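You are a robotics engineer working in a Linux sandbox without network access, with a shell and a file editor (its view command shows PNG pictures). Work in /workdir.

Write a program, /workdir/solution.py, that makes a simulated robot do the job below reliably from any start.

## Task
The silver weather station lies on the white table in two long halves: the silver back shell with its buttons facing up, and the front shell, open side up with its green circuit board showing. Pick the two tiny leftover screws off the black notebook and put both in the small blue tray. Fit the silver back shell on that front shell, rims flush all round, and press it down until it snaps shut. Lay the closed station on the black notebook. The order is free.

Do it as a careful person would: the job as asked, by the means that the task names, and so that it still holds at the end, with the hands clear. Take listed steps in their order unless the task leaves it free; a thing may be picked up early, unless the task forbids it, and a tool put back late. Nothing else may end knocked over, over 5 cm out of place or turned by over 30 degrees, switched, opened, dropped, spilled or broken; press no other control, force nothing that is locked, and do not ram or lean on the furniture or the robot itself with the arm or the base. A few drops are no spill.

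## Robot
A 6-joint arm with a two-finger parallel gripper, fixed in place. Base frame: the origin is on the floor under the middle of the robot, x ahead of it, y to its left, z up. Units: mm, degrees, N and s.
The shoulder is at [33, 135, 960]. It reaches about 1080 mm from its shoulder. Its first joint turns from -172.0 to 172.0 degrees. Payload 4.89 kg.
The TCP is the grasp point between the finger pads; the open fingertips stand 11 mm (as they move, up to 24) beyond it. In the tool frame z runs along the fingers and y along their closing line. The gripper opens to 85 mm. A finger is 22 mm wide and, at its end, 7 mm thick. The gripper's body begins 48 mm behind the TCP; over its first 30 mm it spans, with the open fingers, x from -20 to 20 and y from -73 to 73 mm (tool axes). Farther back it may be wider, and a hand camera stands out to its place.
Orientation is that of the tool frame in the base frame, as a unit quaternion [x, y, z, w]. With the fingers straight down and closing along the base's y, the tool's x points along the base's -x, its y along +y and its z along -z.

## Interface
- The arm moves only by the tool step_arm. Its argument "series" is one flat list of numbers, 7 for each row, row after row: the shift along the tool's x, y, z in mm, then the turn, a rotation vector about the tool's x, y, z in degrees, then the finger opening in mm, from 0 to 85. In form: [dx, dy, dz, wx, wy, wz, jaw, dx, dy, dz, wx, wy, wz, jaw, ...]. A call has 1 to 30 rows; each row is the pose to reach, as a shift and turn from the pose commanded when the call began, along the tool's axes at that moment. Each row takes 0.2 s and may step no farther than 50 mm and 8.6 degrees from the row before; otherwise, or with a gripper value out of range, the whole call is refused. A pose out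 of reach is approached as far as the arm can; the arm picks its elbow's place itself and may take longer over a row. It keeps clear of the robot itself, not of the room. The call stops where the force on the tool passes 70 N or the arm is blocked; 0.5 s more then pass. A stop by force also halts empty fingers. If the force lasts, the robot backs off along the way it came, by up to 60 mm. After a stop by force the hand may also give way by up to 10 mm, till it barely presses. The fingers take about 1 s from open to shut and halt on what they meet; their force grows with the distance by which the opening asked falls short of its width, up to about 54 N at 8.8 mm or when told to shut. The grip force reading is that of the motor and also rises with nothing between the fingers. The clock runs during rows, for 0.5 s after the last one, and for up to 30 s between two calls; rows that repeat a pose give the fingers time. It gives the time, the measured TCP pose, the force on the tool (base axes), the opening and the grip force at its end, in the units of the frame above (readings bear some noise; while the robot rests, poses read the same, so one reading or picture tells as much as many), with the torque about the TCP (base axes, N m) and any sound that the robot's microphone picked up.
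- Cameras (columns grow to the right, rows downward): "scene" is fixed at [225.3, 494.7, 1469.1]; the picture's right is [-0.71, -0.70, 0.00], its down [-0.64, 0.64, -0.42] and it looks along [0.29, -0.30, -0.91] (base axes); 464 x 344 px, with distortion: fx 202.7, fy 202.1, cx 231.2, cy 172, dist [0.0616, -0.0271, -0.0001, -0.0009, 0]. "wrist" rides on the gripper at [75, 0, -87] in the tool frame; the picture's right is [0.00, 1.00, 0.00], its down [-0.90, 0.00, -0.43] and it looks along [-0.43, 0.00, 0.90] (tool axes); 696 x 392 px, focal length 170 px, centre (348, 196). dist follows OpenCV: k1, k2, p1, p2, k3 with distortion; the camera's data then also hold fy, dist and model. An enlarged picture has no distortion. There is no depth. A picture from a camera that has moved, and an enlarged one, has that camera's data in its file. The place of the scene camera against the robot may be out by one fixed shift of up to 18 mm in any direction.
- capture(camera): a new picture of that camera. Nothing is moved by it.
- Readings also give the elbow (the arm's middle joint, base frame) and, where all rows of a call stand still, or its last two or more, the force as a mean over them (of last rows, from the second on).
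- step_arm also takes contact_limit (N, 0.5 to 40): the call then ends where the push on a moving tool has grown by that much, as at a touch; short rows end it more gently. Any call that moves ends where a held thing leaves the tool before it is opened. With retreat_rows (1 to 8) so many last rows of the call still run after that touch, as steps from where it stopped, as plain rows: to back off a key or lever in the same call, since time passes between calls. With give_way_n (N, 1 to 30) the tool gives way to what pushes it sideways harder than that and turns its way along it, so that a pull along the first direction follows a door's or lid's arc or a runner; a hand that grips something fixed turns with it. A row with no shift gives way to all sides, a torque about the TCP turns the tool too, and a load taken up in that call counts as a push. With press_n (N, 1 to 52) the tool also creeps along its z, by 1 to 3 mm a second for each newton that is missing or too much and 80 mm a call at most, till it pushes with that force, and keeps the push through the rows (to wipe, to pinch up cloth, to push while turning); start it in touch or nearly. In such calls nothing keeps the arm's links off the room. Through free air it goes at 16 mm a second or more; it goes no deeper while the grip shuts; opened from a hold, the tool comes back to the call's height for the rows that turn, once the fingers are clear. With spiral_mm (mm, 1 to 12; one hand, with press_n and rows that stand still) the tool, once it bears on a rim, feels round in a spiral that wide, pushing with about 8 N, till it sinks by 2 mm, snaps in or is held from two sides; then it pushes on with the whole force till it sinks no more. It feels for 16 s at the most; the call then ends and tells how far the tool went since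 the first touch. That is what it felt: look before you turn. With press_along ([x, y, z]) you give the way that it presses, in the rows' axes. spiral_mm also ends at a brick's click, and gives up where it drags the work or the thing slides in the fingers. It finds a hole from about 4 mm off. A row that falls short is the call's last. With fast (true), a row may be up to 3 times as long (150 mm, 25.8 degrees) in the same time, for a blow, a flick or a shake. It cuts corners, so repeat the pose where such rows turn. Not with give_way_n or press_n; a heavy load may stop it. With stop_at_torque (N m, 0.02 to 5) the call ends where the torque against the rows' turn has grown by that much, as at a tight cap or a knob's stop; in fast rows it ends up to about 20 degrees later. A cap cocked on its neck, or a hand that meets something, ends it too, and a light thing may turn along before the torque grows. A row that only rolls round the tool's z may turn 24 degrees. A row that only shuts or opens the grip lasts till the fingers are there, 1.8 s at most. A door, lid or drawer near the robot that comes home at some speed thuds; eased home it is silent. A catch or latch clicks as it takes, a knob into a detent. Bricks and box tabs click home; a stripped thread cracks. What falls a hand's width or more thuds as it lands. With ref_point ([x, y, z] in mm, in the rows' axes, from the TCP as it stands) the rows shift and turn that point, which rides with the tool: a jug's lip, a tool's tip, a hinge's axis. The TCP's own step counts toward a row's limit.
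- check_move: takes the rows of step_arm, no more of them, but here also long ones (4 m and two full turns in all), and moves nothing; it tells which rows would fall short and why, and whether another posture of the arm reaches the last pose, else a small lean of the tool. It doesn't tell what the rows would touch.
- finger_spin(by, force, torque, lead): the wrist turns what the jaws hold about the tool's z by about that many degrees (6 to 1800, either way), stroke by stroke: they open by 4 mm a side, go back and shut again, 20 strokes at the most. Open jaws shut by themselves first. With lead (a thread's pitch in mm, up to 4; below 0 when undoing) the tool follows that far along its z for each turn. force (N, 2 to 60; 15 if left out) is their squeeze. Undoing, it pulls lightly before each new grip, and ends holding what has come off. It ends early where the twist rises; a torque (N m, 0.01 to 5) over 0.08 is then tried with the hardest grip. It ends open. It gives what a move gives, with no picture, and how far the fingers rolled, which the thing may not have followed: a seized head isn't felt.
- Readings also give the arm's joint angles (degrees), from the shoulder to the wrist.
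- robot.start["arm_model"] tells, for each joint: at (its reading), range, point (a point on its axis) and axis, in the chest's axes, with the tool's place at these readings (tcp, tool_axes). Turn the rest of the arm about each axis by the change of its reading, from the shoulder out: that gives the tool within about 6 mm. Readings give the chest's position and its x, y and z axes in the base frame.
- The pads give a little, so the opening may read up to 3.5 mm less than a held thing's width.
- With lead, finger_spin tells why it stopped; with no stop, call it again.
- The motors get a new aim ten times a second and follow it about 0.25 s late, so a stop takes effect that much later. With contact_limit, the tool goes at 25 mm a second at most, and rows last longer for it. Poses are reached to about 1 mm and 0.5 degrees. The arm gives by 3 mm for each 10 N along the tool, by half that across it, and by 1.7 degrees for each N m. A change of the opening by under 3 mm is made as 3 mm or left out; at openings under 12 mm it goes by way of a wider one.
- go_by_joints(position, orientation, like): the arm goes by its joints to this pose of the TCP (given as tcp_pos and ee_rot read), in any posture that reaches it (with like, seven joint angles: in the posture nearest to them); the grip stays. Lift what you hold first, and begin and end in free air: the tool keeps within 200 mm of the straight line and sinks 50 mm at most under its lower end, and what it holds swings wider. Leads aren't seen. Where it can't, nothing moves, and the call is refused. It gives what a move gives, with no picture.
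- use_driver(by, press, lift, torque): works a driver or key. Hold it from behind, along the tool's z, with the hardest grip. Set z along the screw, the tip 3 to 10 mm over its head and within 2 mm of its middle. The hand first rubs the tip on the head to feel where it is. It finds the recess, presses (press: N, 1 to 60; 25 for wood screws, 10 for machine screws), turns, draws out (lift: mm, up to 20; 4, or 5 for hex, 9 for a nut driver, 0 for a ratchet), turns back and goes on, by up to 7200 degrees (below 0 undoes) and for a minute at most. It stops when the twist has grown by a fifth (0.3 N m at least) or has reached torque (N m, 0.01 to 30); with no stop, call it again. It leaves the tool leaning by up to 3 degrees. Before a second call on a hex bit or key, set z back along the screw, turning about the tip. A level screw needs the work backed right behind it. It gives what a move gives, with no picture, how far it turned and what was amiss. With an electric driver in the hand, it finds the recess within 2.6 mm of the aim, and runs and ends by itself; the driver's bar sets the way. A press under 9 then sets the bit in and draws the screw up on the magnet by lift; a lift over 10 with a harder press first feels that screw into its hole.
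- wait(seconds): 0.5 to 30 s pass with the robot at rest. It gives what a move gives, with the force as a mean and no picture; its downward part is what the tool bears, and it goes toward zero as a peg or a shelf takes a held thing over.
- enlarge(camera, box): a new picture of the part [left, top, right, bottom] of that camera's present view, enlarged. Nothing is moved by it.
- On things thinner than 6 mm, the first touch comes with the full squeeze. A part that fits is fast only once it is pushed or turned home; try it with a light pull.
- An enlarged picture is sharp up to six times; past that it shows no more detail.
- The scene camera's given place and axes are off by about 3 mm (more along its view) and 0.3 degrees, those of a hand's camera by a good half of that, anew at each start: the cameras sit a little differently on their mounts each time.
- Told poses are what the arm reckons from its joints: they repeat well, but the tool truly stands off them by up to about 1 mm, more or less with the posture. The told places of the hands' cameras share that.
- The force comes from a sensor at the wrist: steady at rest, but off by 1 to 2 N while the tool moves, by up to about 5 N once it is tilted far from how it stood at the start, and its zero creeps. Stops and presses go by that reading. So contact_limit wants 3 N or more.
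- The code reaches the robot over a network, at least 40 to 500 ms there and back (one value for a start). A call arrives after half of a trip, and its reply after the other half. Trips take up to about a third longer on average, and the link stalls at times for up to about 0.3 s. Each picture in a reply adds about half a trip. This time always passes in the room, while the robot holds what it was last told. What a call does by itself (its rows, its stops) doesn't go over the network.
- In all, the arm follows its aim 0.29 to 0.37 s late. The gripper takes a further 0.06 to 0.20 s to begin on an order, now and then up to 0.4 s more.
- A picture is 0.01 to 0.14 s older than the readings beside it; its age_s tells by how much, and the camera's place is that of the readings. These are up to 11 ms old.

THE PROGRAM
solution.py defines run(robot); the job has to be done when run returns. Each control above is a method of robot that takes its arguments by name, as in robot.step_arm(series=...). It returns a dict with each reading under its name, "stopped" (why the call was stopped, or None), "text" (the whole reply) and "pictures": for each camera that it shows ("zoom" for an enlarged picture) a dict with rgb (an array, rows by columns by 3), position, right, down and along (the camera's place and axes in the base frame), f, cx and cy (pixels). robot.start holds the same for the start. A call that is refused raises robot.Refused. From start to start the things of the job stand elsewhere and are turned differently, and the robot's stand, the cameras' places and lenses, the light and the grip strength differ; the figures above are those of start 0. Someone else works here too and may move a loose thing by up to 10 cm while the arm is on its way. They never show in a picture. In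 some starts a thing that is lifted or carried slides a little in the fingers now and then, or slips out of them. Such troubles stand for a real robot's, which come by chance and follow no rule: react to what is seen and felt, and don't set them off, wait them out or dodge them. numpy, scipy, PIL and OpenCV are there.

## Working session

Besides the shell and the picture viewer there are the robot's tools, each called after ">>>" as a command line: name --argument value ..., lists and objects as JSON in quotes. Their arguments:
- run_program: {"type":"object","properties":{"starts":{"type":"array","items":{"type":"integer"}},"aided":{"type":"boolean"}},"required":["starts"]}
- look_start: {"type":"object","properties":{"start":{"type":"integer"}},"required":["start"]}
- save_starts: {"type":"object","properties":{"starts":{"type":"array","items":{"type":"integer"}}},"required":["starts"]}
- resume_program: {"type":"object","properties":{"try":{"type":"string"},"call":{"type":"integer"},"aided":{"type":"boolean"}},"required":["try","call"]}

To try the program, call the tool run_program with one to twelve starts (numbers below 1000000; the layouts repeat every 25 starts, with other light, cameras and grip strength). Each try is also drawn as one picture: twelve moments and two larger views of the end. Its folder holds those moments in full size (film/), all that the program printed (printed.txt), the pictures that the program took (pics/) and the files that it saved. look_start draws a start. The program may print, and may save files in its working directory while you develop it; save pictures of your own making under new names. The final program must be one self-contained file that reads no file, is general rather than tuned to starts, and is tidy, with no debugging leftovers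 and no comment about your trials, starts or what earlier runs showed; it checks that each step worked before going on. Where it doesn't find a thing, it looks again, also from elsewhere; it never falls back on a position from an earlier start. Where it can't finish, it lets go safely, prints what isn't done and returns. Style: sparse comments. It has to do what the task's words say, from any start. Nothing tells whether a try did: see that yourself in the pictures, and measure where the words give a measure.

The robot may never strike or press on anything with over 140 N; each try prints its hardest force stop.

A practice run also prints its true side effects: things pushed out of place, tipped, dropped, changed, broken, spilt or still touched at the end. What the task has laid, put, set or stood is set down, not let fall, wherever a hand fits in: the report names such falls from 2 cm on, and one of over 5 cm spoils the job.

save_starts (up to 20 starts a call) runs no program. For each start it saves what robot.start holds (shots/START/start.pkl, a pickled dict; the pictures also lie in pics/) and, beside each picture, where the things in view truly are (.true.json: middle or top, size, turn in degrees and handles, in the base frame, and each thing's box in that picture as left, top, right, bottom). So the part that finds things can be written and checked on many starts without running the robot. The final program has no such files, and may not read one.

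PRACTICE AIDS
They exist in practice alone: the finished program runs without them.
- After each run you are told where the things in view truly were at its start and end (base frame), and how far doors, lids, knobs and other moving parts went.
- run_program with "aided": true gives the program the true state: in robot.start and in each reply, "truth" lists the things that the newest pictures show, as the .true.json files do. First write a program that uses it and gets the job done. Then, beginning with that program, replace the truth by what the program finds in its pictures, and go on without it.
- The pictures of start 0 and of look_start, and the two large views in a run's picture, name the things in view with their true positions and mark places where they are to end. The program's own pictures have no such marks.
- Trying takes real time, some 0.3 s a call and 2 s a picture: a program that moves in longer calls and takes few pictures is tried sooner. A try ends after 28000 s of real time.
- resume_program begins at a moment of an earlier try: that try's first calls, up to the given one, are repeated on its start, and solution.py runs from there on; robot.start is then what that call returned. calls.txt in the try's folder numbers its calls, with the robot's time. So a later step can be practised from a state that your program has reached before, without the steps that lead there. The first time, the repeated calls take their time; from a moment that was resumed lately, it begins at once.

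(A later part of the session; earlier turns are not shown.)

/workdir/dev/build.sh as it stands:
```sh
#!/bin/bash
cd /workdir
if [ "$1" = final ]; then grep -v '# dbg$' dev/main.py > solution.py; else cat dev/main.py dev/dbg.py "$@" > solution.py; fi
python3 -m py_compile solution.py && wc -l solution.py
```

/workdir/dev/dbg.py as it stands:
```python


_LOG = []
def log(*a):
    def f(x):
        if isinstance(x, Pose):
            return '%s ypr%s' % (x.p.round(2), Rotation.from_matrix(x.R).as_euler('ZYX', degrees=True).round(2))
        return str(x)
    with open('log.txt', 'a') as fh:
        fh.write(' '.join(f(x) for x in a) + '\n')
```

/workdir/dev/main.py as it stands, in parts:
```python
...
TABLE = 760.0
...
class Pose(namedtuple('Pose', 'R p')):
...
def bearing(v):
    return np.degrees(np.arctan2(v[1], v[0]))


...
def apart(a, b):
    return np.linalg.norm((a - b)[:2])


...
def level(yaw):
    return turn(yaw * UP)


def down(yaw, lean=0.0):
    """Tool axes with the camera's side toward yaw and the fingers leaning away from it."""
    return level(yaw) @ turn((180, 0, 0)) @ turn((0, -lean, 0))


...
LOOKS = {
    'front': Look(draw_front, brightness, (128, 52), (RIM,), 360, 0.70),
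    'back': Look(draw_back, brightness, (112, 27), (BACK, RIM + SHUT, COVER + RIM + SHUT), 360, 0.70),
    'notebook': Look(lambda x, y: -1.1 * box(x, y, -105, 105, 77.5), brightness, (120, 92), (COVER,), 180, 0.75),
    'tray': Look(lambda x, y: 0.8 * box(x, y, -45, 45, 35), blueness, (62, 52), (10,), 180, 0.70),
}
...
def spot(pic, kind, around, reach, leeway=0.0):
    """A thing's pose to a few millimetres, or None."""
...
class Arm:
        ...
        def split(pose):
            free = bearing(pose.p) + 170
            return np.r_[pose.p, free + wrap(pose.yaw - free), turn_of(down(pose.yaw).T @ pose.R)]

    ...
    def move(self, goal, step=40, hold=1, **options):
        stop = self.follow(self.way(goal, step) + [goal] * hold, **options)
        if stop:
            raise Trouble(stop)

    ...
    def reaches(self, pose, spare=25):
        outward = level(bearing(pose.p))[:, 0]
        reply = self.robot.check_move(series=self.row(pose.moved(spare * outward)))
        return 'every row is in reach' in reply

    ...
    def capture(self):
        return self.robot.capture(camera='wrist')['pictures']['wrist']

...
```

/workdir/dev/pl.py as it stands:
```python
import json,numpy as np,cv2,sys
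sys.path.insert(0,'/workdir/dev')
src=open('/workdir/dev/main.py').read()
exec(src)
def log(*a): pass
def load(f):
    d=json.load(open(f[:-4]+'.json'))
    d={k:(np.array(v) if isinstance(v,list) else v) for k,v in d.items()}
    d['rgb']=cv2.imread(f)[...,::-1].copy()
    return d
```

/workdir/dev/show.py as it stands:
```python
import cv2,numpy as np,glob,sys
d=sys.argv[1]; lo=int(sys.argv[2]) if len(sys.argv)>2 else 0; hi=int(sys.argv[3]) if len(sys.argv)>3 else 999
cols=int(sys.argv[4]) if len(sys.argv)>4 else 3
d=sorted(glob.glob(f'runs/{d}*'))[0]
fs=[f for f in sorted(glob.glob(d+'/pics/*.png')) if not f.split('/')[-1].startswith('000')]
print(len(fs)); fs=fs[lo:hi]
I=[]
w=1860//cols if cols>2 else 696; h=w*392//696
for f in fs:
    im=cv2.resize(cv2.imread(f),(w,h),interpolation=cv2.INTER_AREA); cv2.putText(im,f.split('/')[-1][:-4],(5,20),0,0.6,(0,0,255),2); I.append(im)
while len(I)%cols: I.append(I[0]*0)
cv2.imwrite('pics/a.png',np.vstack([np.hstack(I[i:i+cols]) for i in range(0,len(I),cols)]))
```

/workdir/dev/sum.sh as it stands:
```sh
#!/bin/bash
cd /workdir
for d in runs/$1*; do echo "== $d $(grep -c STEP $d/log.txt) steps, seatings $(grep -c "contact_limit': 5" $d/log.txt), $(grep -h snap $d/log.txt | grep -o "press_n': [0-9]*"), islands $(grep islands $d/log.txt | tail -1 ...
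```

>>> run_program --starts '[15,17,19,20,21,22,23,24]'

```text
start 15: the program ran to its end; ended at 311 s after 201 calls; force stops 0; side effects: none; picture: runs/031_start15/film.png
truly, at the start (base frame, mm): screw tray middle [730.0, 553.0, 768.0], turned -86.0 degrees; silver weather station middle [530.0, 531.0, 767.0], turned -45.0 degrees; notebook middle [714.0, 318.0, 766.0], turned 45.0 degrees
truly, at the end (base frame, mm): case screw middle [744.0, 543.0, 766.0], turned -53.0 degrees; screw tray middle [730.0, 553.0, 768.0], turned -86.0 degrees; silver weather station middle [715.0, 317.0, 780.0], turned -45.0 degrees; notebook middle [714.0, 318.0, 766.0], turned 45.0 degrees; silver station back shell middle [715.0, 317.0, 794.0], turned -44.0 degrees; silver station unit button middle [751.0, 290.0, 802.0], slid to -0.0 (shut 0.0, open 1.0); silver station hour button middle [743.0, 281.0, 802.0], slid to -0.0 (shut 0.0, open 1.0); silver station channel button middle [759.0, 299.0, 802.0], slid to -0.0 (shut 0.0, open 1.0); silver station alarm button middle [734.0, 273.0, 802.0], slid to -0.0 (shut 0.0, open 1.0); silver station battery cover middle [664.0, 367.0, 804.0], turned -44.0 degrees; stand cord middle [829.0, 536.0, 765.0]; charger second slot spring middle [930.0, 510.0, 783.0], slid to -0.0 (shut 0.0, open 2.0); charger start button middle [996.0, 452.0, 788.0], slid to -0.0 (shut 0.0, open 1.0); charger first slot spring middle [947.0, 530.0, 783.0], slid to -0.0 (shut 0.0, open 2.0); battery charger middle [979.0, 485.0, 773.0], turned -41.0 degrees; stand adapter plug middle [1155.0, 232.0, 890.0], turned -135.0 degrees
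truly, parts that move: silver station talk button slides from 0 (shut) to 1 (open) mm: -0 at the start, -0 to -0 on the way, -0 at the end; silver station channel button slides from 0 (shut) to 1 (open) mm: -0 at the start, -0 to -0 on the way, -0 at the end; silver station unit button slides from 0 (shut) to 1 (open) mm: -0 at the start, -0 to -0 on the way, -0 at the end; silver station hour button slides from 0 (shut) to 1 (open) mm: -0 at the start, -0 to -0 on the way, -0 at the end; silver station alarm button slides from 0 (shut) to 1 (open) mm: -0 at the start, -0 to -0 on the way, -0 at the end; tester button slides from 0 (shut) to 1 (open) mm: -0 at the start, -0 to -0 on the way, -0 at the end; charger start button slides from 0 (shut) to 1 (open) mm: -0 at the start, -0 to -0 on the way, -0 at the end; grey station talk button slides from 0 (shut) to 1 (open) mm: -0 at the start, -0 to -0 on the way, -0 at the end

start 17: the program ran to its end; ended at 265 s after 240 calls; force stops 0; side effects: none; picture: runs/031_start17/film.png
truly, at the start (base frame, mm): screw tray middle [811.0, 433.0, 768.0], turned -147.0 degrees; silver weather station middle [566.0, 495.0, 767.0], turned -45.0 degrees; notebook middle [750.0, 283.0, 766.0], turned 45.0 degrees; silver station back shell middle [354.0, 707.0, 770.0], turned -45.0 degrees; silver station battery cover middle [303.0, 758.0, 779.0], turned -45.0 degrees
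truly, at the end (base frame, mm): screw tray middle [811.0, 433.0, 768.0], turned -147.0 degrees; silver weather station middle [752.0, 283.0, 780.0], turned -45.0 degrees; notebook middle [752.0, 282.0, 766.0], turned 45.0 degrees; silver station back shell middle [752.0, 283.0, 794.0], turned -45.0 degrees; silver station hour button middle [779.0, 247.0, 802.0], slid to -0.0 (shut 0.0, open 1.0); silver station unit button middle [788.0, 255.0, 802.0], slid to -0.0 (shut 0.0, open 1.0); silver station alarm button middle [771.0, 238.0, 802.0], slid to -0.0 (shut 0.0, open 1.0); silver station channel button middle [796.0, 264.0, 802.0], slid to -0.0 (shut 0.0, open 1.0); silver station battery cover middle [701.0, 333.0, 804.0], turned -45.0 degrees; stand cord middle [865.0, 501.0, 765.0]; charger second slot spring middle [965.0, 474.0, 783.0], slid to -0.0 (shut 0.0, open 2.0); charger start button middle [1031.0, 416.0, 788.0], slid to -0.0 (shut 0.0, open 1.0); charger first slot spring middle [983.0, 494.0, 783.0], slid to -0.0 (shut 0.0, open 2.0); battery charger middle [1015.0, 449.0, 773.0], turned -41.0 degrees; stand adapter plug middle [1190.0, 196.0, 890.0], turned -135.0 degrees; sponge middle [1131.0, 502.0, 776.0]
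truly, parts that move: tester button slides from 0 (shut) to 1 (open) mm: -0 at the start, -0 to -0 on the way, -0 at the end; silver station channel button slides from 0 (shut) to 1 (open) mm: -0 at the start, -0 to -0 on the way, -0 at the end; silver station unit button slides from 0 (shut) to 1 (open) mm: -0 at the start, -0 to -0 on the way, -0 at the end; silver station hour button slides from 0 (shut) to 1 (open) mm: -0 at the start, -0 to -0 on the way, -0 at the end; silver station alarm button slides from 0 (shut) to 1 (open) mm: -0 at the start, -0 to -0 on the way, -0 at the end; silver station talk button slides from 0 (shut) to 1 (open) mm: -0 at the start, -0 to -0 on the way, -0 at the end; grey station talk button slides from 0 (shut) to 1 (open) mm: -0 at the start, -0 to -0 on the way, -0 at the end; charger start button slides from 0 (shut) to 1 (open) mm: -0 at the start, -0 to -0 on the way, -0 at the end

start 19: the program ran to its end; ended at 199 s after 191 calls; force stops 0; side effects: none; picture: runs/031_start19/film.png
truly, at the start (base frame, mm): screw tray middle [698.0, 576.0, 768.0], turned -38.0 degrees; silver weather station middle [495.0, 566.0, 767.0], turned -45.0 degrees; notebook middle [679.0, 354.0, 766.0], turned 45.0 degrees
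truly, at the end (base frame, mm): case screw middle [708.0, 568.0, 766.0], turned -67.0 degrees; screw tray middle [698.0, 576.0, 768.0], turned -38.0 degrees; case screw middle [690.0, 583.0, 765.0], turned -65.0 degrees; silver weather station middle [680.0, 355.0, 780.0], turned -45.0 degrees; notebook middle [679.0, 354.0, 766.0], turned 45.0 degrees; silver station back shell middle [680.0, 355.0, 794.0], turned -45.0 degrees; silver station hour button middle [707.0, 319.0, 802.0], slid to -0.0 (shut 0.0, open 1.0); silver station unit button middle [716.0, 328.0, 802.0], slid to -0.0 (shut 0.0, open 1.0); silver station alarm button middle [699.0, 311.0, 802.0], slid to -0.0 (shut 0.0, open 1.0); silver station channel button middle [724.0, 336.0, 802.0], slid to -0.0 (shut 0.0, open 1.0); silver station battery cover middle [630.0, 406.0, 804.0], turned -45.0 degrees; stand cord middle [794.0, 572.0, 765.0]; charger second slot spring middle [894.0, 545.0, 783.0], slid to -0.0 (shut 0.0, open 2.0); charger start button middle [960.0, 487.0, 788.0], slid to -0.0 (shut 0.0, open 1.0); charger first slot spring middle [912.0, 566.0, 783.0], slid to -0.0 (shut 0.0, open 2.0); battery charger middle [944.0, 520.0, 773.0], turned -41.0 degrees
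truly, parts that move: silver station alarm button slides from 0 (shut) to 1 (open) mm: -0 at the start, -0 to -0 on the way, -0 at the end; silver station talk button slides from 0 (shut) to 1 (open) mm: -0 at the start, -0 to -0 on the way, -0 at the end; tester button slides from 0 (shut) to 1 (open) mm: -0 at the start, -0 to -0 on the way, -0 at the end; battery tester slot spring slides from 0 (shut) to 2 (open) mm: -0 at the start, -0 to -0 on the way, -0 at the end; silver station unit button slides from 0 (shut) to 1 (open) mm: -0 at the start, -0 to -0 on the way, -0 at the end; silver station hour button slides from 0 (shut) to 1 (open) mm: -0 at the start, -0 to -0 on the way, -0 at the end; silver station channel button slides from 0 (shut) to 1 (open) mm: -0 at the start, -0 to -0 on the way, -0 at the end; charger start button slides from 0 (shut) to 1 (open) mm: -0 at the start, -0 to -0 on the way, -0 at the end

start 20: the program ran to its end; ended at 247 s after 100 calls; force stops 11, the hardest at 129 N; side effects: none; picture: runs/031_start20/film.png
truly, at the start (base frame, mm): screw tray middle [614.0, 732.0, 769.0], turned -147.0 degrees; silver weather station middle [530.0, 530.0, 767.0], turned -45.0 degrees; notebook middle [714.0, 318.0, 766.0], turned 45.0 degrees; silver station back shell middle [318.0, 743.0, 770.0], turned -45.0 degrees; silver station battery cover middle [268.0, 793.0, 779.0], turned -45.0 degrees
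truly, at the end (base frame, mm): screw tray middle [614.0, 732.0, 769.0], turned -147.0 degrees; silver weather station middle [530.0, 530.0, 767.0], turned -45.0 degrees; notebook middle [714.0, 318.0, 766.0], turned 45.0 degrees
truly, parts that move: silver station talk button slides from 0 (shut) to 1 (open) mm: -0 at the start, -0 to -0 on the way, -0 at the end; charger start button slides from 0 (shut) to 1 (open) mm: -0 at the start, -0 to -0 on the way, -0 at the end
close_station: stopped in row 10: the force on the tool passed its limit at 83 N (the readings are from after the stop); the commanded pose is now the measured one
close_station: stopped in row 10: the force on the tool passed its limit at 86 N (the readings are from after the stop); the commanded pose is now the measured one
close_station: stopped in row 9: the force on the tool passed its limit at 86 N (the readings are from after the stop); the commanded pose is now the measured one
close_station: stopped in row 10: the force on the tool passed its limit at 82 N (the readings are from after the stop); the commanded pose is now the measured one
close_station: stopped in row 8: the force on the tool passed its limit at 70 N (the readings are from after the stop); the commanded pose is now the measured one
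clear_screws: stopped in row 10: the force on the tool passed its limit at 88 N (the readings are from after the stop); the commanded pose is now the measured one
clear_screws: stopped in row 8: the force on the tool passed its limit at 70 N (the readings are from after the stop); the commanded pose is now the measured one
clear_screws: stopped in row 10: the force on the tool passed its limit at 76 N (the readings are from after the stop); the commanded pose is now the measured one
clear_screws: stopped in row 9: the force on the tool passed its limit at 71 N (the readings are from after the stop); the commanded pose is now the measured one
clear_screws: stopped in row 10: the force on the tool passed its limit at 129 N (the readings are from after the stop); the commanded pose is now the measured one
clear_screws: stopped in row 9: the force on the tool passed its limit at 70 N (the readings are from after the stop); the commanded pose is now the measured one
Not done: closing the station
Not done: putting both screws in the tray
Not done: laying the station on the notebook

start 21: the program ran to its end; ended at 200 s after 186 calls; force stops 0; side effects: none; picture: runs/031_start21/film.png
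truly, at the start (base frame, mm): screw tray middle [658.0, 577.0, 768.0], turned 171.0 degrees; silver weather station middle [530.0, 530.0, 767.0], turned -45.0 degrees; notebook middle [714.0, 318.0, 766.0], turned 45.0 degrees
truly, at the end (base frame, mm): screw tray middle [661.0, 579.0, 768.0], turned 172.0 degrees; silver weather station middle [717.0, 315.0, 780.0], turned -46.0 degrees; notebook middle [715.0, 318.0, 766.0], turned 45.0 degrees; silver station back shell middle [717.0, 315.0, 794.0], turned -45.0 degrees; silver station hour button middle [744.0, 278.0, 802.0], slid to -0.0 (shut 0.0, open 1.0); silver station unit button middle [753.0, 287.0, 802.0], slid to -0.0 (shut 0.0, open 1.0); silver station alarm button middle [736.0, 270.0, 802.0], slid to -0.0 (shut 0.0, open 1.0); silver station battery cover middle [667.0, 365.0, 804.0], turned -45.0 degrees; silver station channel button middle [761.0, 295.0, 802.0], slid to -0.0 (shut 0.0, open 1.0); stand cord middle [829.0, 536.0, 765.0]; charger second slot spring middle [930.0, 509.0, 783.0], slid to -0.0 (shut 0.0, open 2.0); charger start button middle [996.0, 451.0, 788.0], slid to -0.0 (shut 0.0, open 1.0); charger first slot spring middle [948.0, 530.0, 783.0], slid to -0.0 (shut 0.0, open 2.0); battery charger middle [979.0, 484.0, 773.0], turned -41.0 degrees; stand adapter plug middle [1155.0, 231.0, 890.0], turned -135.0 degrees
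truly, parts that move: silver station alarm button slides from 0 (shut) to 1 (open) mm: -0 at the start, -0 to -0 on the way, -0 at the end; silver station hour button slides from 0 (shut) to 1 (open) mm: -0 at the start, -0 to -0 on the way, -0 at the end; silver station talk button slides from 0 (shut) to 1 (open) mm: -0 at the start, -0 to -0 on the way, -0 at the end; tester button slides from 0 (shut) to 1 (open) mm: -0 at the start, -0 to -0 on the way, -0 at the end; silver station unit button slides from 0 (shut) to 1 (open) mm: -0 at the start, -0 to -0 on the way, -0 at the end; silver station channel button slides from 0 (shut) to 1 (open) mm: -0 at the start, -0 to -0 on the way, -0 at the end; battery tester slot spring slides from 0 (shut) to 2 (open) mm: -0 at the start, -0 to -0 on the way, -0 at the end; charger start button slides from 0 (shut) to 1 (open) mm: -0 at the start, -0 to -0 on the way, -0 at the end

start 22: the program ran to its end; ended at 309 s after 246 calls; force stops 0; side effects: none; picture: runs/031_start22/film.png
truly, at the start (base frame, mm): screw tray middle [636.0, 791.0, 769.0], turned -137.0 degrees; silver weather station middle [565.0, 566.0, 767.0], turned -45.0 degrees; notebook middle [749.0, 354.0, 766.0], turned 45.0 degrees
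truly, at the end (base frame, mm): screw tray middle [635.0, 791.0, 769.0], turned -137.0 degrees; silver weather station middle [750.0, 352.0, 780.0], turned -45.0 degrees; notebook middle [749.0, 354.0, 766.0], turned 45.0 degrees; silver station back shell middle [750.0, 352.0, 794.0], turned -45.0 degrees; silver station hour button middle [778.0, 316.0, 802.0], slid to -0.0 (shut 0.0, open 1.0); silver station unit button middle [786.0, 324.0, 802.0], slid to -0.0 (shut 0.0, open 1.0); silver station alarm button middle [769.0, 307.0, 802.0], slid to -0.0 (shut 0.0, open 1.0); silver station channel button middle [794.0, 333.0, 802.0], slid to -0.0 (shut 0.0, open 1.0); silver station battery cover middle [699.0, 402.0, 804.0], turned -45.0 degrees; stand cord middle [865.0, 572.0, 765.0]; charger second slot spring middle [965.0, 545.0, 783.0], slid to -0.0 (shut 0.0, open 2.0); charger start button middle [1031.0, 487.0, 788.0], slid to -0.0 (shut 0.0, open 1.0); charger first slot spring middle [983.0, 566.0, 783.0], slid to -0.0 (shut 0.0, open 2.0); battery charger middle [1014.0, 520.0, 773.0], turned -41.0 degrees; stand adapter plug middle [1190.0, 267.0, 890.0], turned -135.0 degrees
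truly, parts that move: silver station alarm button slides from 0 (shut) to 1 (open) mm: -0 at the start, -0 to -0 on the way, -0 at the end; silver station talk button slides from 0 (shut) to 1 (open) mm: -0 at the start, -0 to -0 on the way, -0 at the end; tester button slides from 0 (shut) to 1 (open) mm: -0 at the start, -0 to -0 on the way, -0 at the end; silver station hour button slides from 0 (shut) to 1 (open) mm: -0 at the start, -0 to -0 on the way, -0 at the end; silver station unit button slides from 0 (shut) to 1 (open) mm: -0 at the start, -0 to -0 on the way, -0 at the end; silver station channel button slides from 0 (shut) to 1 (open) mm: -0 at the start, -0 to -0 on the way, -0 at the end; sensor channel switch slides from 0 (shut) to 16 (open) mm: 0 at the start, 0 to 0 on the way, 0 at the end; charger first slot spring slides from 0 (shut) to 2 (open) mm: -0 at the start, -0 to -0 on the way, -0 at the end
clear_screws: stopped in row 1: the held thing left the tool; the commanded pose is now the measured one

start 23: the program ran to its end; ended at 234 s after 209 calls; force stops 0; side effects: none; picture: runs/031_start23/film.png
truly, at the start (base frame, mm): screw tray middle [658.0, 576.0, 768.0], turned 40.0 degrees; silver weather station middle [530.0, 530.0, 767.0], turned -45.0 degrees; notebook middle [714.0, 318.0, 766.0], turned 45.0 degrees
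truly, at the end (base frame, mm): screw tray middle [658.0, 576.0, 768.0], turned 40.0 degrees; silver weather station middle [713.0, 319.0, 780.0], turned -45.0 degrees; notebook middle [715.0, 318.0, 766.0], turned 45.0 degrees; silver station back shell middle [713.0, 319.0, 794.0], turned -45.0 degrees; silver station unit button middle [749.0, 291.0, 802.0], slid to -0.0 (shut 0.0, open 1.0); silver station hour button middle [741.0, 283.0, 802.0], slid to -0.0 (shut 0.0, open 1.0); silver station channel button middle [758.0, 300.0, 802.0], slid to -0.0 (shut 0.0, open 1.0); silver station alarm button middle [732.0, 274.0, 802.0], slid to -0.0 (shut 0.0, open 1.0); silver station battery cover middle [663.0, 369.0, 804.0], turned -45.0 degrees; stand cord middle [829.0, 536.0, 765.0]; charger second slot spring middle [930.0, 509.0, 783.0], slid to -0.0 (shut 0.0, open 2.0); charger start button middle [996.0, 451.0, 788.0], slid to -0.0 (shut 0.0, open 1.0); charger first slot spring middle [948.0, 530.0, 783.0], slid to -0.0 (shut 0.0, open 2.0); battery charger middle [979.0, 484.0, 773.0], turned -41.0 degrees; stand adapter plug middle [1155.0, 231.0, 890.0], turned -135.0 degrees; sponge middle [1096.0, 537.0, 776.0]
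truly, parts that move: silver station alarm button slides from 0 (shut) to 1 (open) mm: -0 at the start, -0 to -0 on the way, -0 at the end; silver station hour button slides from 0 (shut) to 1 (open) mm: -0 at the start, -0 to -0 on the way, -0 at the end; silver station unit button slides from 0 (shut) to 1 (open) mm: -0 at the start, -0 to -0 on the way, -0 at the end; silver station channel button slides from 0 (shut) to 1 (open) mm: -0 at the start, -0 to -0 on the way, -0 at the end; charger start button slides from 0 (shut) to 1 (open) mm: -0 at the start, -0 to -0 on the way, -0 at the end; silver station talk button slides from 0 (shut) to 1 (open) mm: -0 at the start, -0 to -0 on the way, -0 at the end; tester button slides from 0 (shut) to 1 (open) mm: -0 at the start, -0 to -0 on the way, -0 at the end; battery tester slot spring slides from 0 (shut) to 2 (open) mm: -0 at the start, -0 to -0 on the way, -0 at the end

start 24: the program ran to its end; ended at 269 s after 200 calls; force stops 0; side effects: none; picture: runs/031_start24/film.png
truly, at the start (base frame, mm): screw tray middle [610.0, 706.0, 768.0], turned 9.0 degrees; silver weather station middle [601.0, 530.0, 767.0], turned -45.0 degrees; notebook middle [785.0, 318.0, 766.0], turned 45.0 degrees; silver station battery cover middle [339.0, 793.0, 779.0], turned -45.0 degrees; silver station back shell middle [389.0, 743.0, 770.0], turned -45.0 degrees
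truly, at the end (base frame, mm): screw tray middle [610.0, 706.0, 768.0], turned 9.0 degrees; silver weather station middle [790.0, 315.0, 780.0], turned -45.0 degrees; notebook middle [788.0, 317.0, 766.0], turned 45.0 degrees; silver station back shell middle [790.0, 315.0, 794.0], turned -45.0 degrees; silver station hour button middle [818.0, 279.0, 802.0], slid to -0.0 (shut 0.0, open 1.0); silver station unit button middle [826.0, 288.0, 802.0], slid to -0.0 (shut 0.0, open 1.0); silver station alarm button middle [809.0, 271.0, 802.0], slid to -0.0 (shut 0.0, open 1.0); silver station channel button middle [835.0, 296.0, 802.0], slid to -0.0 (shut 0.0, open 1.0); silver station battery cover middle [740.0, 366.0, 804.0], turned -45.0 degrees; stand cord middle [900.0, 536.0, 765.0]; charger second slot spring middle [1001.0, 509.0, 783.0], slid to -0.0 (shut 0.0, open 2.0); charger start button middle [1067.0, 451.0, 788.0], slid to -0.0 (shut 0.0, open 1.0); charger first slot spring middle [1018.0, 530.0, 783.0], slid to -0.0 (shut 0.0, open 2.0); battery charger middle [1050.0, 484.0, 773.0], turned -41.0 degrees; stand adapter plug middle [1225.0, 231.0, 890.0], turned -135.0 degrees; sponge middle [1167.0, 537.0, 776.0]
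truly, parts that move: silver station alarm button slides from 0 (shut) to 1 (open) mm: -0 at the start, -0 to -0 on the way, -0 at the end; silver station hour button slides from 0 (shut) to 1 (open) mm: -0 at the start, -0 to -0 on the way, -0 at the end; silver station talk button slides from 0 (shut) to 1 (open) mm: -0 at the start, -0 to -0 on the way, -0 at the end; tester button slides from 0 (shut) to 1 (open) mm: -0 at the start, -0 to -0 on the way, -0 at the end; silver station unit button slides from 0 (shut) to 1 (open) mm: -0 at the start, -0 to -0 on the way, -0 at the end; silver station channel button slides from 0 (shut) to 1 (open) mm: -0 at the start, -0 to -0 on the way, -0 at the end; battery tester slot spring slides from 0 (shut) to 2 (open) mm: -0 at the start, -0 to -0 on the way, -0 at the end; charger second slot spring slides from 0 (shut) to 2 (open) mm: -0 at the start, -0 to -0 on the way, -0 at the end
clear_screws: stopped in row 19: the held thing left the tool; the commanded pose is now the measured one
```

```bash
cd /workdir && head -40 runs/031_start20/log.txt | cut -c1-220; head -12 runs/031_start20/calls.txt | cut -c1-260
```

```text
STEP close_station
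find front
     > 5.0 [717.4, 85.6, 942.2] [-0.4, 0.3, 0.0] 85.3 0.1 {}   
   spot back [0.52, 0.44, 0.45, 0.49, 0.51, 0.43, 0.45, 0.48, 0.51, 0.46, 0.42, 0.47] None
   spot notebook [0.68, 0.6, 0.56, 0.56] None
   spot tray [0.07, 0.06, 0.05, 0.05] None
   spot front [0.39, 0.3, 0.28, 0.26] None
   spot front [0.55, 0.56, 0.42, 0.38] None
     > 14.0 [856.2, 102.4, 942.1] [-0.2, 0.3, -0.1] 85.3 0.1 {}   
   spot back [0.62, 0.61, 0.61, 0.61, 0.6, 0.6, 0.62, 0.57, 0.61, 0.61, 0.59, 0.53] None
   spot notebook [0.44, 0.45, 0.44, 0.43] None
   spot tray [0.09, 0.08, 0.08, 0.07] None
   spot front [0.2, 0.16, 0.18, 0.17] None
   spot front [0.44, 0.38, 0.31, 0.36] None
     > 23.2 [771.9, -126.1, 947.8] [-7.8, 4.0, 3.7] 82.1 1.3 {} stopped in row 10: the force on the tool passed its limit at 83 N (the readings are from after the stop); the commanded pose is now the measured one  
     > 25.6 [771.6, -124.2, 947.5] [-1.1, 1.3, -0.8] 85.3 0.0 {}   
STEP close_station
find front
     > 29.0 [714.0, 86.9, 946.0] [0.0, -0.2, 0.2] 85.3 0.1 {}   
   spot back [0.47, 0.47, 0.46, 0.51, 0.47, 0.46, 0.46, 0.52, 0.47, 0.44, 0.46, 0.51] None
   spot notebook [0.69, 0.6, 0.56, 0.55] None
   spot tray [0.06, 0.05, 0.04, 0.04] None
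   spot front [0.39, 0.29, 0.28, 0.26] None
   spot front [0.55, 0.56, 0.41, 0.38] None
     > 37.4 [852.1, 106.8, 945.8] [-0.4, 0.1, -0.1] 85.3 0.0 {}   
   spot back [0.63, 0.62, 0.58, 0.6, 0.62, 0.63, 0.59, 0.6, 0.62, 0.6, 0.56, 0.59] None
   spot notebook [0.43, 0.44, 0.42, 0.4] None
   spot tray [0.09, 0.08, 0.08, 0.08] None
   spot front [0.21, 0.16, 0.18, 0.18] None
   spot front [0.42, 0.38, 0.38, 0.3] None
     > 45.9 [773.2, -121.9, 946.4] [-7.5, 3.8, 0.5] 85.6 0.6 {} stopped in row 10: the force on the tool passed its limit at 86 N (the readings are from after the stop); the commanded pose is now the measured one  
     > 48.0 [773.4, -119.9, 947.1] [-2.2, 1.7, 0.3] 85.3 0.1 {}   
STEP close_station
find front
     > 51.4 [715.3, 86.9, 947.7] [-0.5, -0.1, -0.3] 85.3 0.0 {}   
   spot back [0.49, 0.46, 0.5, 0.46, 0.49, 0.51, 0.45, 0.46, 0.46, 0.51, 0.48, 0.47] None
   spot notebook [0.69, 0.6, 0.56, 0.54] None
   spot tray [0.06, 0.04, 0.03, 0.03] None
   spot front [0.39, 0.29, 0.26, 0.26] None
   spot front [0.56, 0.56, 0.41, 0.38] None
1 0.3 s check_move
2 5.0 s step_arm
3 5.5 s capture
4 11.4 s check_move
5 14.0 s step_arm
6 14.5 s capture
7 20.4 s check_move
8 23.2 s step_arm
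9 25.6 s step_arm
10 26.1 s check_move
11 29.0 s step_arm
12 29.5 s capture
```

View /workdir/runs/031_start20/film.png

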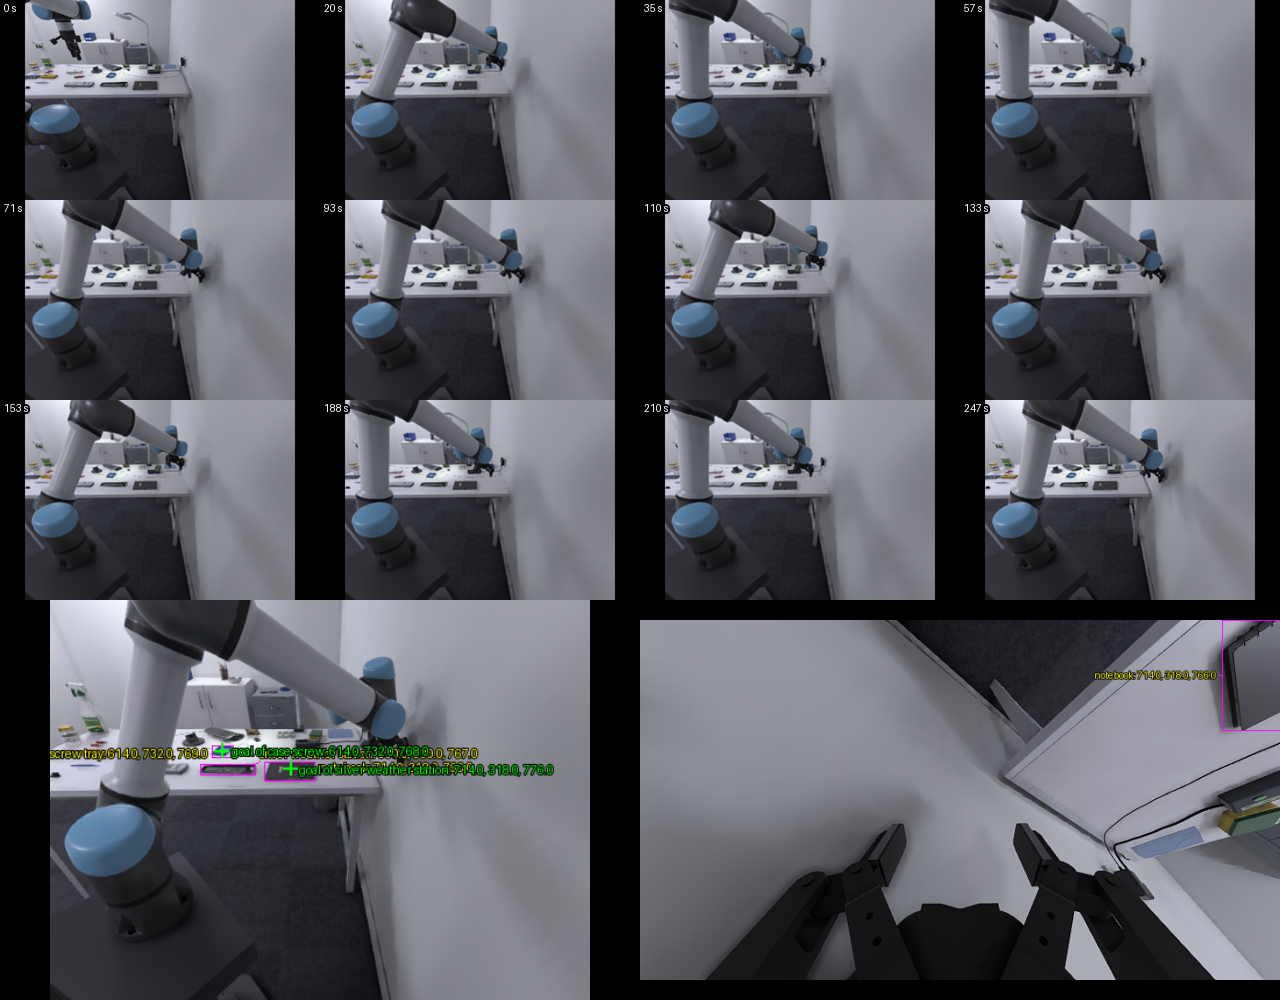

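```bash
cd /workdir && python3 - <<'EOF'
import pickle,glob,numpy as np
for f in sorted(glob.glob('shots/*/start.pkl'),key=lambda f:int(f.split('/')[1])):
    s=pickle.load(open(f,'rb')); sc=s['pictures']['scene']
    p,a=np.array(sc['position']),np.array(sc['along']); w=p+a*(760-p[2])/a[2]
    print(f.split('/')[1], s['tcp_pos'], np.round(s['ee_rot'],2), 'scene',p.round(),'watch bearing %.0f r %.0f'%(np.degrees(np.arctan2(w[1],w[0])),np.hypot(*w[:2])), s['pictures']['wrist']['rgb'].shape[:2], round(s['pictures']['wrist']['f']))
EOF
dev/sum.sh 031 | grep -v "force on"
```

```text
0 [512.9, 226.9, 1005.5] [0. 1. 0. 0.] scene [ 225.  495. 1469.] watch bearing 30 r 526 (392, 696) 170
1 [210.2, 393.8, 1068.9] [0. 1. 0. 0.] scene [ 397.  646. 1468.] watch bearing 61 r 572 (392, 696) 170
2 [118.4, 504.3, 1056.0] [0. 1. 0. 0.] scene [ 228. -485. 1320.] watch bearing 44 r 1413 (392, 696) 170
3 [468.6, 372.4, 1074.6] [0. 1. 0. 0.] scene [ 231.  649. 1312.] watch bearing 41 r 898 (392, 696) 170
4 [583.6, 128.2, 1009.5] [ 0.  1.  0. -0.] scene [  63. -638. 1322.] watch bearing 31 r 2321 (392, 696) 170
5 [547.1, 121.7, 1000.9] [-0.  1.  0.  0.] scene [ 224. -483. 1321.] watch bearing 65 r 1687 (392, 696) 170
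6 [113.4, 598.1, 1069.0] [ 0.  1.  0. -0.] scene [ 396.  646. 1468.] watch bearing 63 r 554 (392, 696) 170
7 [402.1, 406.6, 1032.8] [0. 1. 0. 0.] scene [  61. -636. 1482.] watch bearing 44 r 2811 (392, 696) 170
8 [258.3, 546.0, 1031.4] [0. 1. 0. 0.] scene [  56. -488. 1474.] watch bearing 33 r 513 (392, 696) 170
9 [535.1, 165.8, 1035.1] [-0.  1.  0. -0.] scene [  52. -634. 1318.] watch bearing 68 r 620 (392, 696) 170
10 [346.4, 436.2, 1051.2] [-0.  1.  0.  0.] scene [ 229.  646. 1310.] watch bearing 42 r 729 (392, 696) 170
11 [256.0, 354.4, 1069.3] [0. 1. 0. 0.] scene [ 226.  496. 1309.] watch bearing 39 r 556 (392, 696) 170
12 [279.6, 504.6, 1073.6] [-0.  1.  0.  0.] scene [  58. -488. 1475.] watch bearing 28 r 688 (392, 696) 170
13 [502.0, 367.2, 1012.5] [0. 1. 0. 0.] scene [  59. -635. 1481.] watch bearing 51 r 2692 (392, 696) 170
14 [543.0, -20.9, 1092.1] [0. 1. 0. 0.] scene [ 232.  648. 1472.] watch bearing 33 r 1003 (392, 696) 170
15 [554.7, -78.2, 1064.9] [-0.  1.  0.  0.] scene [ 228.  494. 1470.] watch bearing 19 r 660 (392, 696) 170
16 [107.5, 444.6, 1095.4] [ 0.  1.  0. -0.] scene [  59. -484. 1324.] watch bearing 57 r 6885 (392, 696) 170
17 [220.5, 528.3, 1068.4] [0. 1. 0. 0.] scene [  55. -633. 1480.] watch bearing 66 r 1895 (392, 696) 170
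18 [335.6, 281.8, 1035.6] [0. 1. 0. 0.] scene [  61.  652. 1471.] watch bearing 50 r 957 (392, 696) 170
19 [372.4, 286.8, 1003.5] [-0.  1.  0.  0.] scene [  62.  497. 1472.] watch bearing 28 r 756 (392, 696) 170
20 [303.9, 476.6, 1064.3] [0. 1. 0. 0.] scene [  61. -490. 1315.] watch bearing 7 r 655 (392, 696) 170
21 [308.3, 328.1, 1070.1] [0. 1. 0. 0.] scene [  61. -637. 1320.] watch bearing 29 r 1410 (392, 696) 170
22 [644.7, -42.2, 1048.4] [0. 1. 0. 0.] scene [  63.  651. 1473.] watch bearing 42 r 1046 (392, 696) 170
23 [506.7, 239.9, 999.8] [0. 1. 0. 0.] scene [  54. -633. 1322.] watch bearing 70 r 1976 (392, 696) 170
24 [128.3, 535.3, 1010.6] [0. 1. 0. 0.] scene [ 224. -483. 1480.] watch bearing 65 r 1946 (392, 696) 170
== runs/031_start15 3 steps, seatings 2, press_n': 45, islands  [(8, -11, -13), (13, 14, 0)]
== runs/031_start17 3 steps, seatings 2, press_n': 38, islands  [(16, 13, -1), (13, -14, 4)]
     > 152.6 [702.2, 283.2, 804.1] [-0.1, -0.3, -0.5] 0.0 41.7 {} stopped in row 3: the held thing left the tool; the commanded po
MISS
     > 165.5 [701.7, 283.4, 803.6] [-0.2, 0.9, -0.1] 0.0 39.3 {} stopped in row 3: the held thing left the tool; the commanded pos
MISS
     > 189.4 [678.3, 313.2, 803.6] [-0.3, -0.4, -0.5] 0.0 41.0 {} stopped in row 3: the held thing left the tool; the commanded po
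MISS
== runs/031_start19 3 steps, seatings 2, press_n': 45, islands  [(15, 12, 1), (14, -12, 2)]
== runs/031_start20 11 steps, seatings 0, , islands 
Not done: closing the station
Not done: putting both screws in the tray
Not done: laying the station on the notebook
== runs/031_start21 3 steps, seatings 2, press_n': 30, islands  [(19, -23, -6), (11, 10, 2)]
== runs/031_start22 4 steps, seatings 2, press_n': 38, islands  [(12, 30, 3), (11, -3, 10)]
     > 183.5 [702.7, 351.5, 809.0] [-1.3, -0.3, -1.0] 0.0 45.2 {} stopped in row 1: the held thing left the tool; the commanded po
clear_screws: stopped in row 1: the held thing left the tool; the commanded pose is now the measured one
== runs/031_start23 3 steps, seatings 2, press_n': 38, islands  [(10, -11, 2), (12, 14, 2)]
     > 107.1 [755.9, 313.0, 798.8] [-0.5, 0.2, 1.7] 0.0 46.2 {} stopped in row 2: the held thing left the tool; the commanded pose
MISS
== runs/031_start24 4 steps, seatings 2, press_n': 30, islands  [(11, 37, 2), (12, -7, 3)]
     > 117.0 [829.5, 308.8, 799.8] [-1.1, 0.4, 1.2] 0.0 45.1 {} stopped in row 3: the held thing left the tool; the commanded pose
MISS
     > 146.3 [601.3, 705.3, 808.8] [-0.2, -0.8, -0.2] 0.0 44.8 {} stopped in row 19: the held thing left the tool; the commanded p
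clear_screws: stopped in row 19: the held thing left the tool; the commanded pose is now the measured one
```

```bash
cd /workdir && cat > dev/y7.py <<'EOF'

def run(robot):
    arm = Arm(robot)
    for b in (-50, -20, 10, 38, 65, 95, 125):
        pose = Pose(down(b + 180, 30), np.array([33, 135, 0.]) + level(b) @ (530, 0, 1030))
        log('B', b, arm.reaches(pose))
        try:
            arm.move(pose, hold=3)
        except Trouble as why:
            log('TROUBLE', why)
        log(arm.reading['joint_angles'] if 'joint_angles' in arm.reading else list(arm.reading))
        arm.capture()
EOF
dev/build.sh dev/y7.py
```

```text
927 solution.py
```

>>> run_program --starts '[20,204,206,219,222,216]' --aided true

```text
start 20: the program ran to its end; ended at 33 s after 22 calls; force stops 0; side effects: none; picture: runs/032_start20/film.png
truly, at the start (base frame, mm): screw tray middle [614.0, 732.0, 769.0], turned -147.0 degrees; silver weather station middle [530.0, 530.0, 767.0], turned -45.0 degrees; notebook middle [714.0, 318.0, 766.0], turned 45.0 degrees; silver station back shell middle [318.0, 743.0, 770.0], turned -45.0 degrees; silver station battery cover middle [268.0, 793.0, 779.0], turned -45.0 degrees
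truly, at the end (base frame, mm): screw tray middle [614.0, 732.0, 769.0], turned -147.0 degrees; silver weather station middle [530.0, 530.0, 767.0], turned -45.0 degrees; notebook middle [714.0, 318.0, 766.0], turned 45.0 degrees
truly, parts that move: silver station alarm button slides from 0 (shut) to 1 (open) mm: -0 at the start, -0 to -0 on the way, -0 at the end; silver station hour button slides from 0 (shut) to 1 (open) mm: -0 at the start, -0 to -0 on the way, -0 at the end; silver station unit button slides from 0 (shut) to 1 (open) mm: -0 at the start, -0 to -0 on the way, -0 at the end

start 204: the program ran to its end; ended at 22 s after 21 calls; force stops 0; side effects: none; picture: runs/032_start204/film.png
truly, at the start (base frame, mm): screw tray middle [618.0, 677.0, 768.0], turned -54.0 degrees; silver weather station middle [601.0, 531.0, 767.0], turned -45.0 degrees; notebook middle [785.0, 319.0, 766.0], turned 45.0 degrees
truly, at the end (base frame, mm): screw tray middle [618.0, 677.0, 768.0], turned -54.0 degrees; silver weather station middle [601.0, 531.0, 767.0], turned -45.0 degrees; notebook middle [785.0, 319.0, 766.0], turned 45.0 degrees

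start 206: the program ran to its end; ended at 29 s after 21 calls; force stops 0; side effects: none; picture: runs/032_start206/film.png
truly, at the start (base frame, mm): screw tray middle [555.0, 777.0, 768.0], turned 55.0 degrees; silver weather station middle [566.0, 566.0, 767.0], turned -45.0 degrees; notebook middle [750.0, 354.0, 766.0], turned 45.0 degrees
truly, at the end (base frame, mm): screw tray middle [555.0, 777.0, 768.0], turned 55.0 degrees; silver weather station middle [566.0, 566.0, 767.0], turned -45.0 degrees; notebook middle [750.0, 354.0, 766.0], turned 45.0 degrees

start 219: the program ran to its end; ended at 26 s after 22 calls; force stops 0; side effects: none; picture: runs/032_start219/film.png
truly, at the start (base frame, mm): screw tray middle [699.0, 576.0, 768.0], turned -38.0 degrees; silver weather station middle [495.0, 566.0, 767.0], turned -45.0 degrees; notebook middle [679.0, 354.0, 766.0], turned 45.0 degrees
truly, at the end (base frame, mm): screw tray middle [699.0, 576.0, 768.0], turned -38.0 degrees; silver weather station middle [495.0, 566.0, 767.0], turned -45.0 degrees; notebook middle [679.0, 354.0, 766.0], turned 45.0 degrees

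start 222: the program ran to its end; ended at 29 s after 21 calls; force stops 0; side effects: none; picture: runs/032_start222/film.png
truly, at the start (base frame, mm): screw tray middle [636.0, 791.0, 769.0], turned -137.0 degrees; silver weather station middle [565.0, 566.0, 767.0], turned -45.0 degrees; notebook middle [749.0, 354.0, 766.0], turned 45.0 degrees
truly, at the end (base frame, mm): screw tray middle [636.0, 791.0, 769.0], turned -137.0 degrees; silver weather station middle [565.0, 566.0, 767.0], turned -45.0 degrees; notebook middle [749.0, 354.0, 766.0], turned 45.0 degrees

start 216: the program ran to its end; ended at 26 s after 21 calls; force stops 0; side effects: none; picture: runs/032_start216/film.png
truly, at the start (base frame, mm): screw tray middle [691.0, 550.0, 768.0], turned -126.0 degrees; silver weather station middle [530.0, 460.0, 767.0], turned -45.0 degrees; notebook middle [714.0, 248.0, 766.0], turned 45.0 degrees
truly, at the end (base frame, mm): screw tray middle [691.0, 550.0, 768.0], turned -126.0 degrees; silver weather station middle [530.0, 460.0, 767.0], turned -45.0 degrees; notebook middle [714.0, 248.0, 766.0], turned 45.0 degrees
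truly, parts that move: silver station talk button slides from 0 (shut) to 1 (open) mm: -0 at the start, -0 to -0 on the way, -0 at the end; silver station alarm button slides from 0 (shut) to 1 (open) mm: -0 at the start, -0 to -0 on the way, -0 at the end; silver station hour button slides from 0 (shut) to 1 (open) mm: -0 at the start, -0 to -0 on the way, -0 at the end; silver station unit button slides from 0 (shut) to 1 (open) mm: -0 at the start, -0 to -0 on the way, -0 at the end
```

```bash
cd /workdir && grep -hE "TROUBLE|SHORT|False" runs/032*/log.txt | cut -c1-200; cat > dev/t3.py <<'EOF'
exec(open('/workdir/dev/pl.py').read())
import glob
from multiprocessing import Pool
cv2.setNumThreads(1)
T={20:((530,530),(614,732)),204:((601,531),(618,677)),206:((566,566),(555,777)),219:((495,566),(699,576)),222:((565,566),(636,791)),216:((530,460),(691,550))}
out=[]
def log(*a): out.append(a)
def one(args):
    s,f=args
    pic=load(f); fr=np.array(T[s][0],float)
    tr={'front':fr,'back':fr+(-212,212),'notebook':fr+(184,-212),'tray':np.array(T[s][1],float)}
    b=bearing(pic['along'])
    target=np.array([33,135,0.])+level(b)@(680,0,TABLE)
    line='%4d %4.0f'%(s,b)
    for k in LOOKS:
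        out.clear(); p=spot(pic,k,target,380,leeway=0.5)
        sc=max(out[0][2]) if out and out[0][2] else 0
        line+=' | %s %.2f %s'%(k,sc,'-- ' if p is None else ('OK ' if apart(p.p,np.r_[tr[k],0])<20 else 'no ' if sc<LOOKS[k].least else 'BAD'))
    return line
with Pool(2) as P:
    for l in P.map(one,[(s,f) for s in T for f in sorted(glob.glob('runs/032_start%d/pics/*wrist.png'%s))[1:]]): print(l)
EOF
python3 dev/t3.py; python3 dev/show.py 032_start206 0 9 3
```

```text
  20  -50 | front 0.37 no  | back 0.47 no  | notebook 0.37 no  | tray 0.06 -- 
  20  -20 | front 0.42 no  | back 0.50 no  | notebook 0.68 OK  | tray 0.04 -- 
  20   10 | front 0.69 OK  | back 0.55 no  | notebook 0.94 OK  | tray 0.68 OK 
  20   38 | front 0.83 OK  | back 0.86 OK  | notebook 0.90 OK  | tray 0.86 OK 
  20   65 | front 0.81 OK  | back 0.84 OK  | notebook 0.52 no  | tray 0.86 OK 
  20   95 | front 0.45 no  | back 0.86 OK  | notebook 0.57 no  | tray 0.31 no 
  20  125 | front 0.41 no  | back 0.52 no  | notebook 0.55 no  | tray 0.19 -- 
 204  -50 | front 0.51 no  | back 0.45 no  | notebook 0.38 no  | tray 0.06 -- 
 204  -20 | front 0.52 no  | back 0.51 no  | notebook 0.90 OK  | tray 0.05 -- 
 204   10 | front 0.71 OK  | back 0.55 no  | notebook 0.92 OK  | tray 0.85 OK 
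 204   38 | front 0.79 OK  | back 0.65 no  | notebook 0.91 OK  | tray 0.94 OK 
 204   65 | front 0.78 OK  | back 0.78 OK  | notebook 0.59 no  | tray 0.94 OK 
 204   95 | front 0.43 no  | back 0.80 OK  | notebook 0.54 no  | tray 0.19 -- 
 204  125 | front 0.39 no  | back 0.53 no  | notebook 0.53 no  | tray 0.07 -- 
 206  -50 | front 0.37 no  | back 0.50 no  | notebook 0.28 no  | tray 0.06 -- 
 206  -20 | front 0.48 no  | back 0.52 no  | notebook 0.64 OK  | tray 0.05 -- 
 206   10 | front 0.74 OK  | back 0.49 no  | notebook 0.92 OK  | tray 0.68 OK 
 206   38 | front 0.84 OK  | back 0.84 OK  | notebook 0.86 OK  | tray 0.84 OK 
 206   65 | front 0.83 OK  | back 0.82 OK  | notebook 0.59 no  | tray 0.86 OK 
 206   95 | front 0.49 no  | back 0.67 OK  | notebook 0.59 no  | tray 0.37 no 
 206  125 | front 0.41 no  | back 0.49 no  | notebook 0.54 no  | tray 0.06 -- 
 219  -50 | front 0.27 no  | back 0.49 no  | notebook 0.32 no  | tray 0.05 -- 
 219  -20 | front 0.42 no  | back 0.54 no  | notebook 0.58 no  | tray 0.05 -- 
 219   10 | front 0.53 no  | back 0.56 no  | notebook 0.93 OK  | tray 0.88 OK 
 219   38 | front 0.81 OK  | back 0.87 OK  | notebook 0.94 OK  | tray 0.94 OK 
 219   65 | front 0.81 OK  | back 0.81 OK  | notebook 0.50 no  | tray 0.89 OK 
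 219   95 | front 0.51 no  | back 0.86 OK  | notebook 0.56 no  | tray 0.21 no 
 219  125 | front 0.40 no  | back 0.52 no  | notebook 0.54 no  | tray 0.20 -- 
 222  -50 | front 0.36 no  | back 0.51 no  | notebook 0.30 no  | tray 0.06 -- 
 222  -20 | front 0.42 no  | back 0.54 no  | notebook 0.63 OK  | tray 0.05 -- 
 222   10 | front 0.71 OK  | back 0.56 no  | notebook 0.94 OK  | tray 0.68 OK 
 222   38 | front 0.81 OK  | back 0.86 OK  | notebook 0.92 OK  | tray 0.89 OK 
 222   65 | front 0.81 OK  | back 0.84 OK  | notebook 0.60 no  | tray 0.89 OK 
 222   95 | front 0.53 no  | back 0.87 OK  | notebook 0.58 no  | tray 0.21 no 
 222  125 | front 0.39 no  | back 0.51 no  | notebook 0.54 no  | tray 0.07 -- 
 216  -50 | front 0.54 no  | back 0.50 no  | notebook 0.37 no  | tray 0.06 -- 
 216  -20 | front 0.55 no  | back 0.56 no  | notebook 0.89 OK  | tray 0.06 -- 
 216   10 | front 0.77 OK  | back 0.52 no  | notebook 0.95 OK  | tray 0.89 OK 
 216   38 | front 0.85 OK  | back 0.86 OK  | notebook 0.88 OK  | tray 0.90 OK 
 216   65 | front 0.59 no  | back 0.86 OK  | notebook 0.42 no  | tray 0.80 OK 
 216   95 | front 0.47 no  | back 0.58 no  | notebook 0.62 no  | tray 0.35 no 
 216  125 | front 0.50 no  | back 0.54 no  | notebook 0.54 no  | tray 0.32 no 
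7
```

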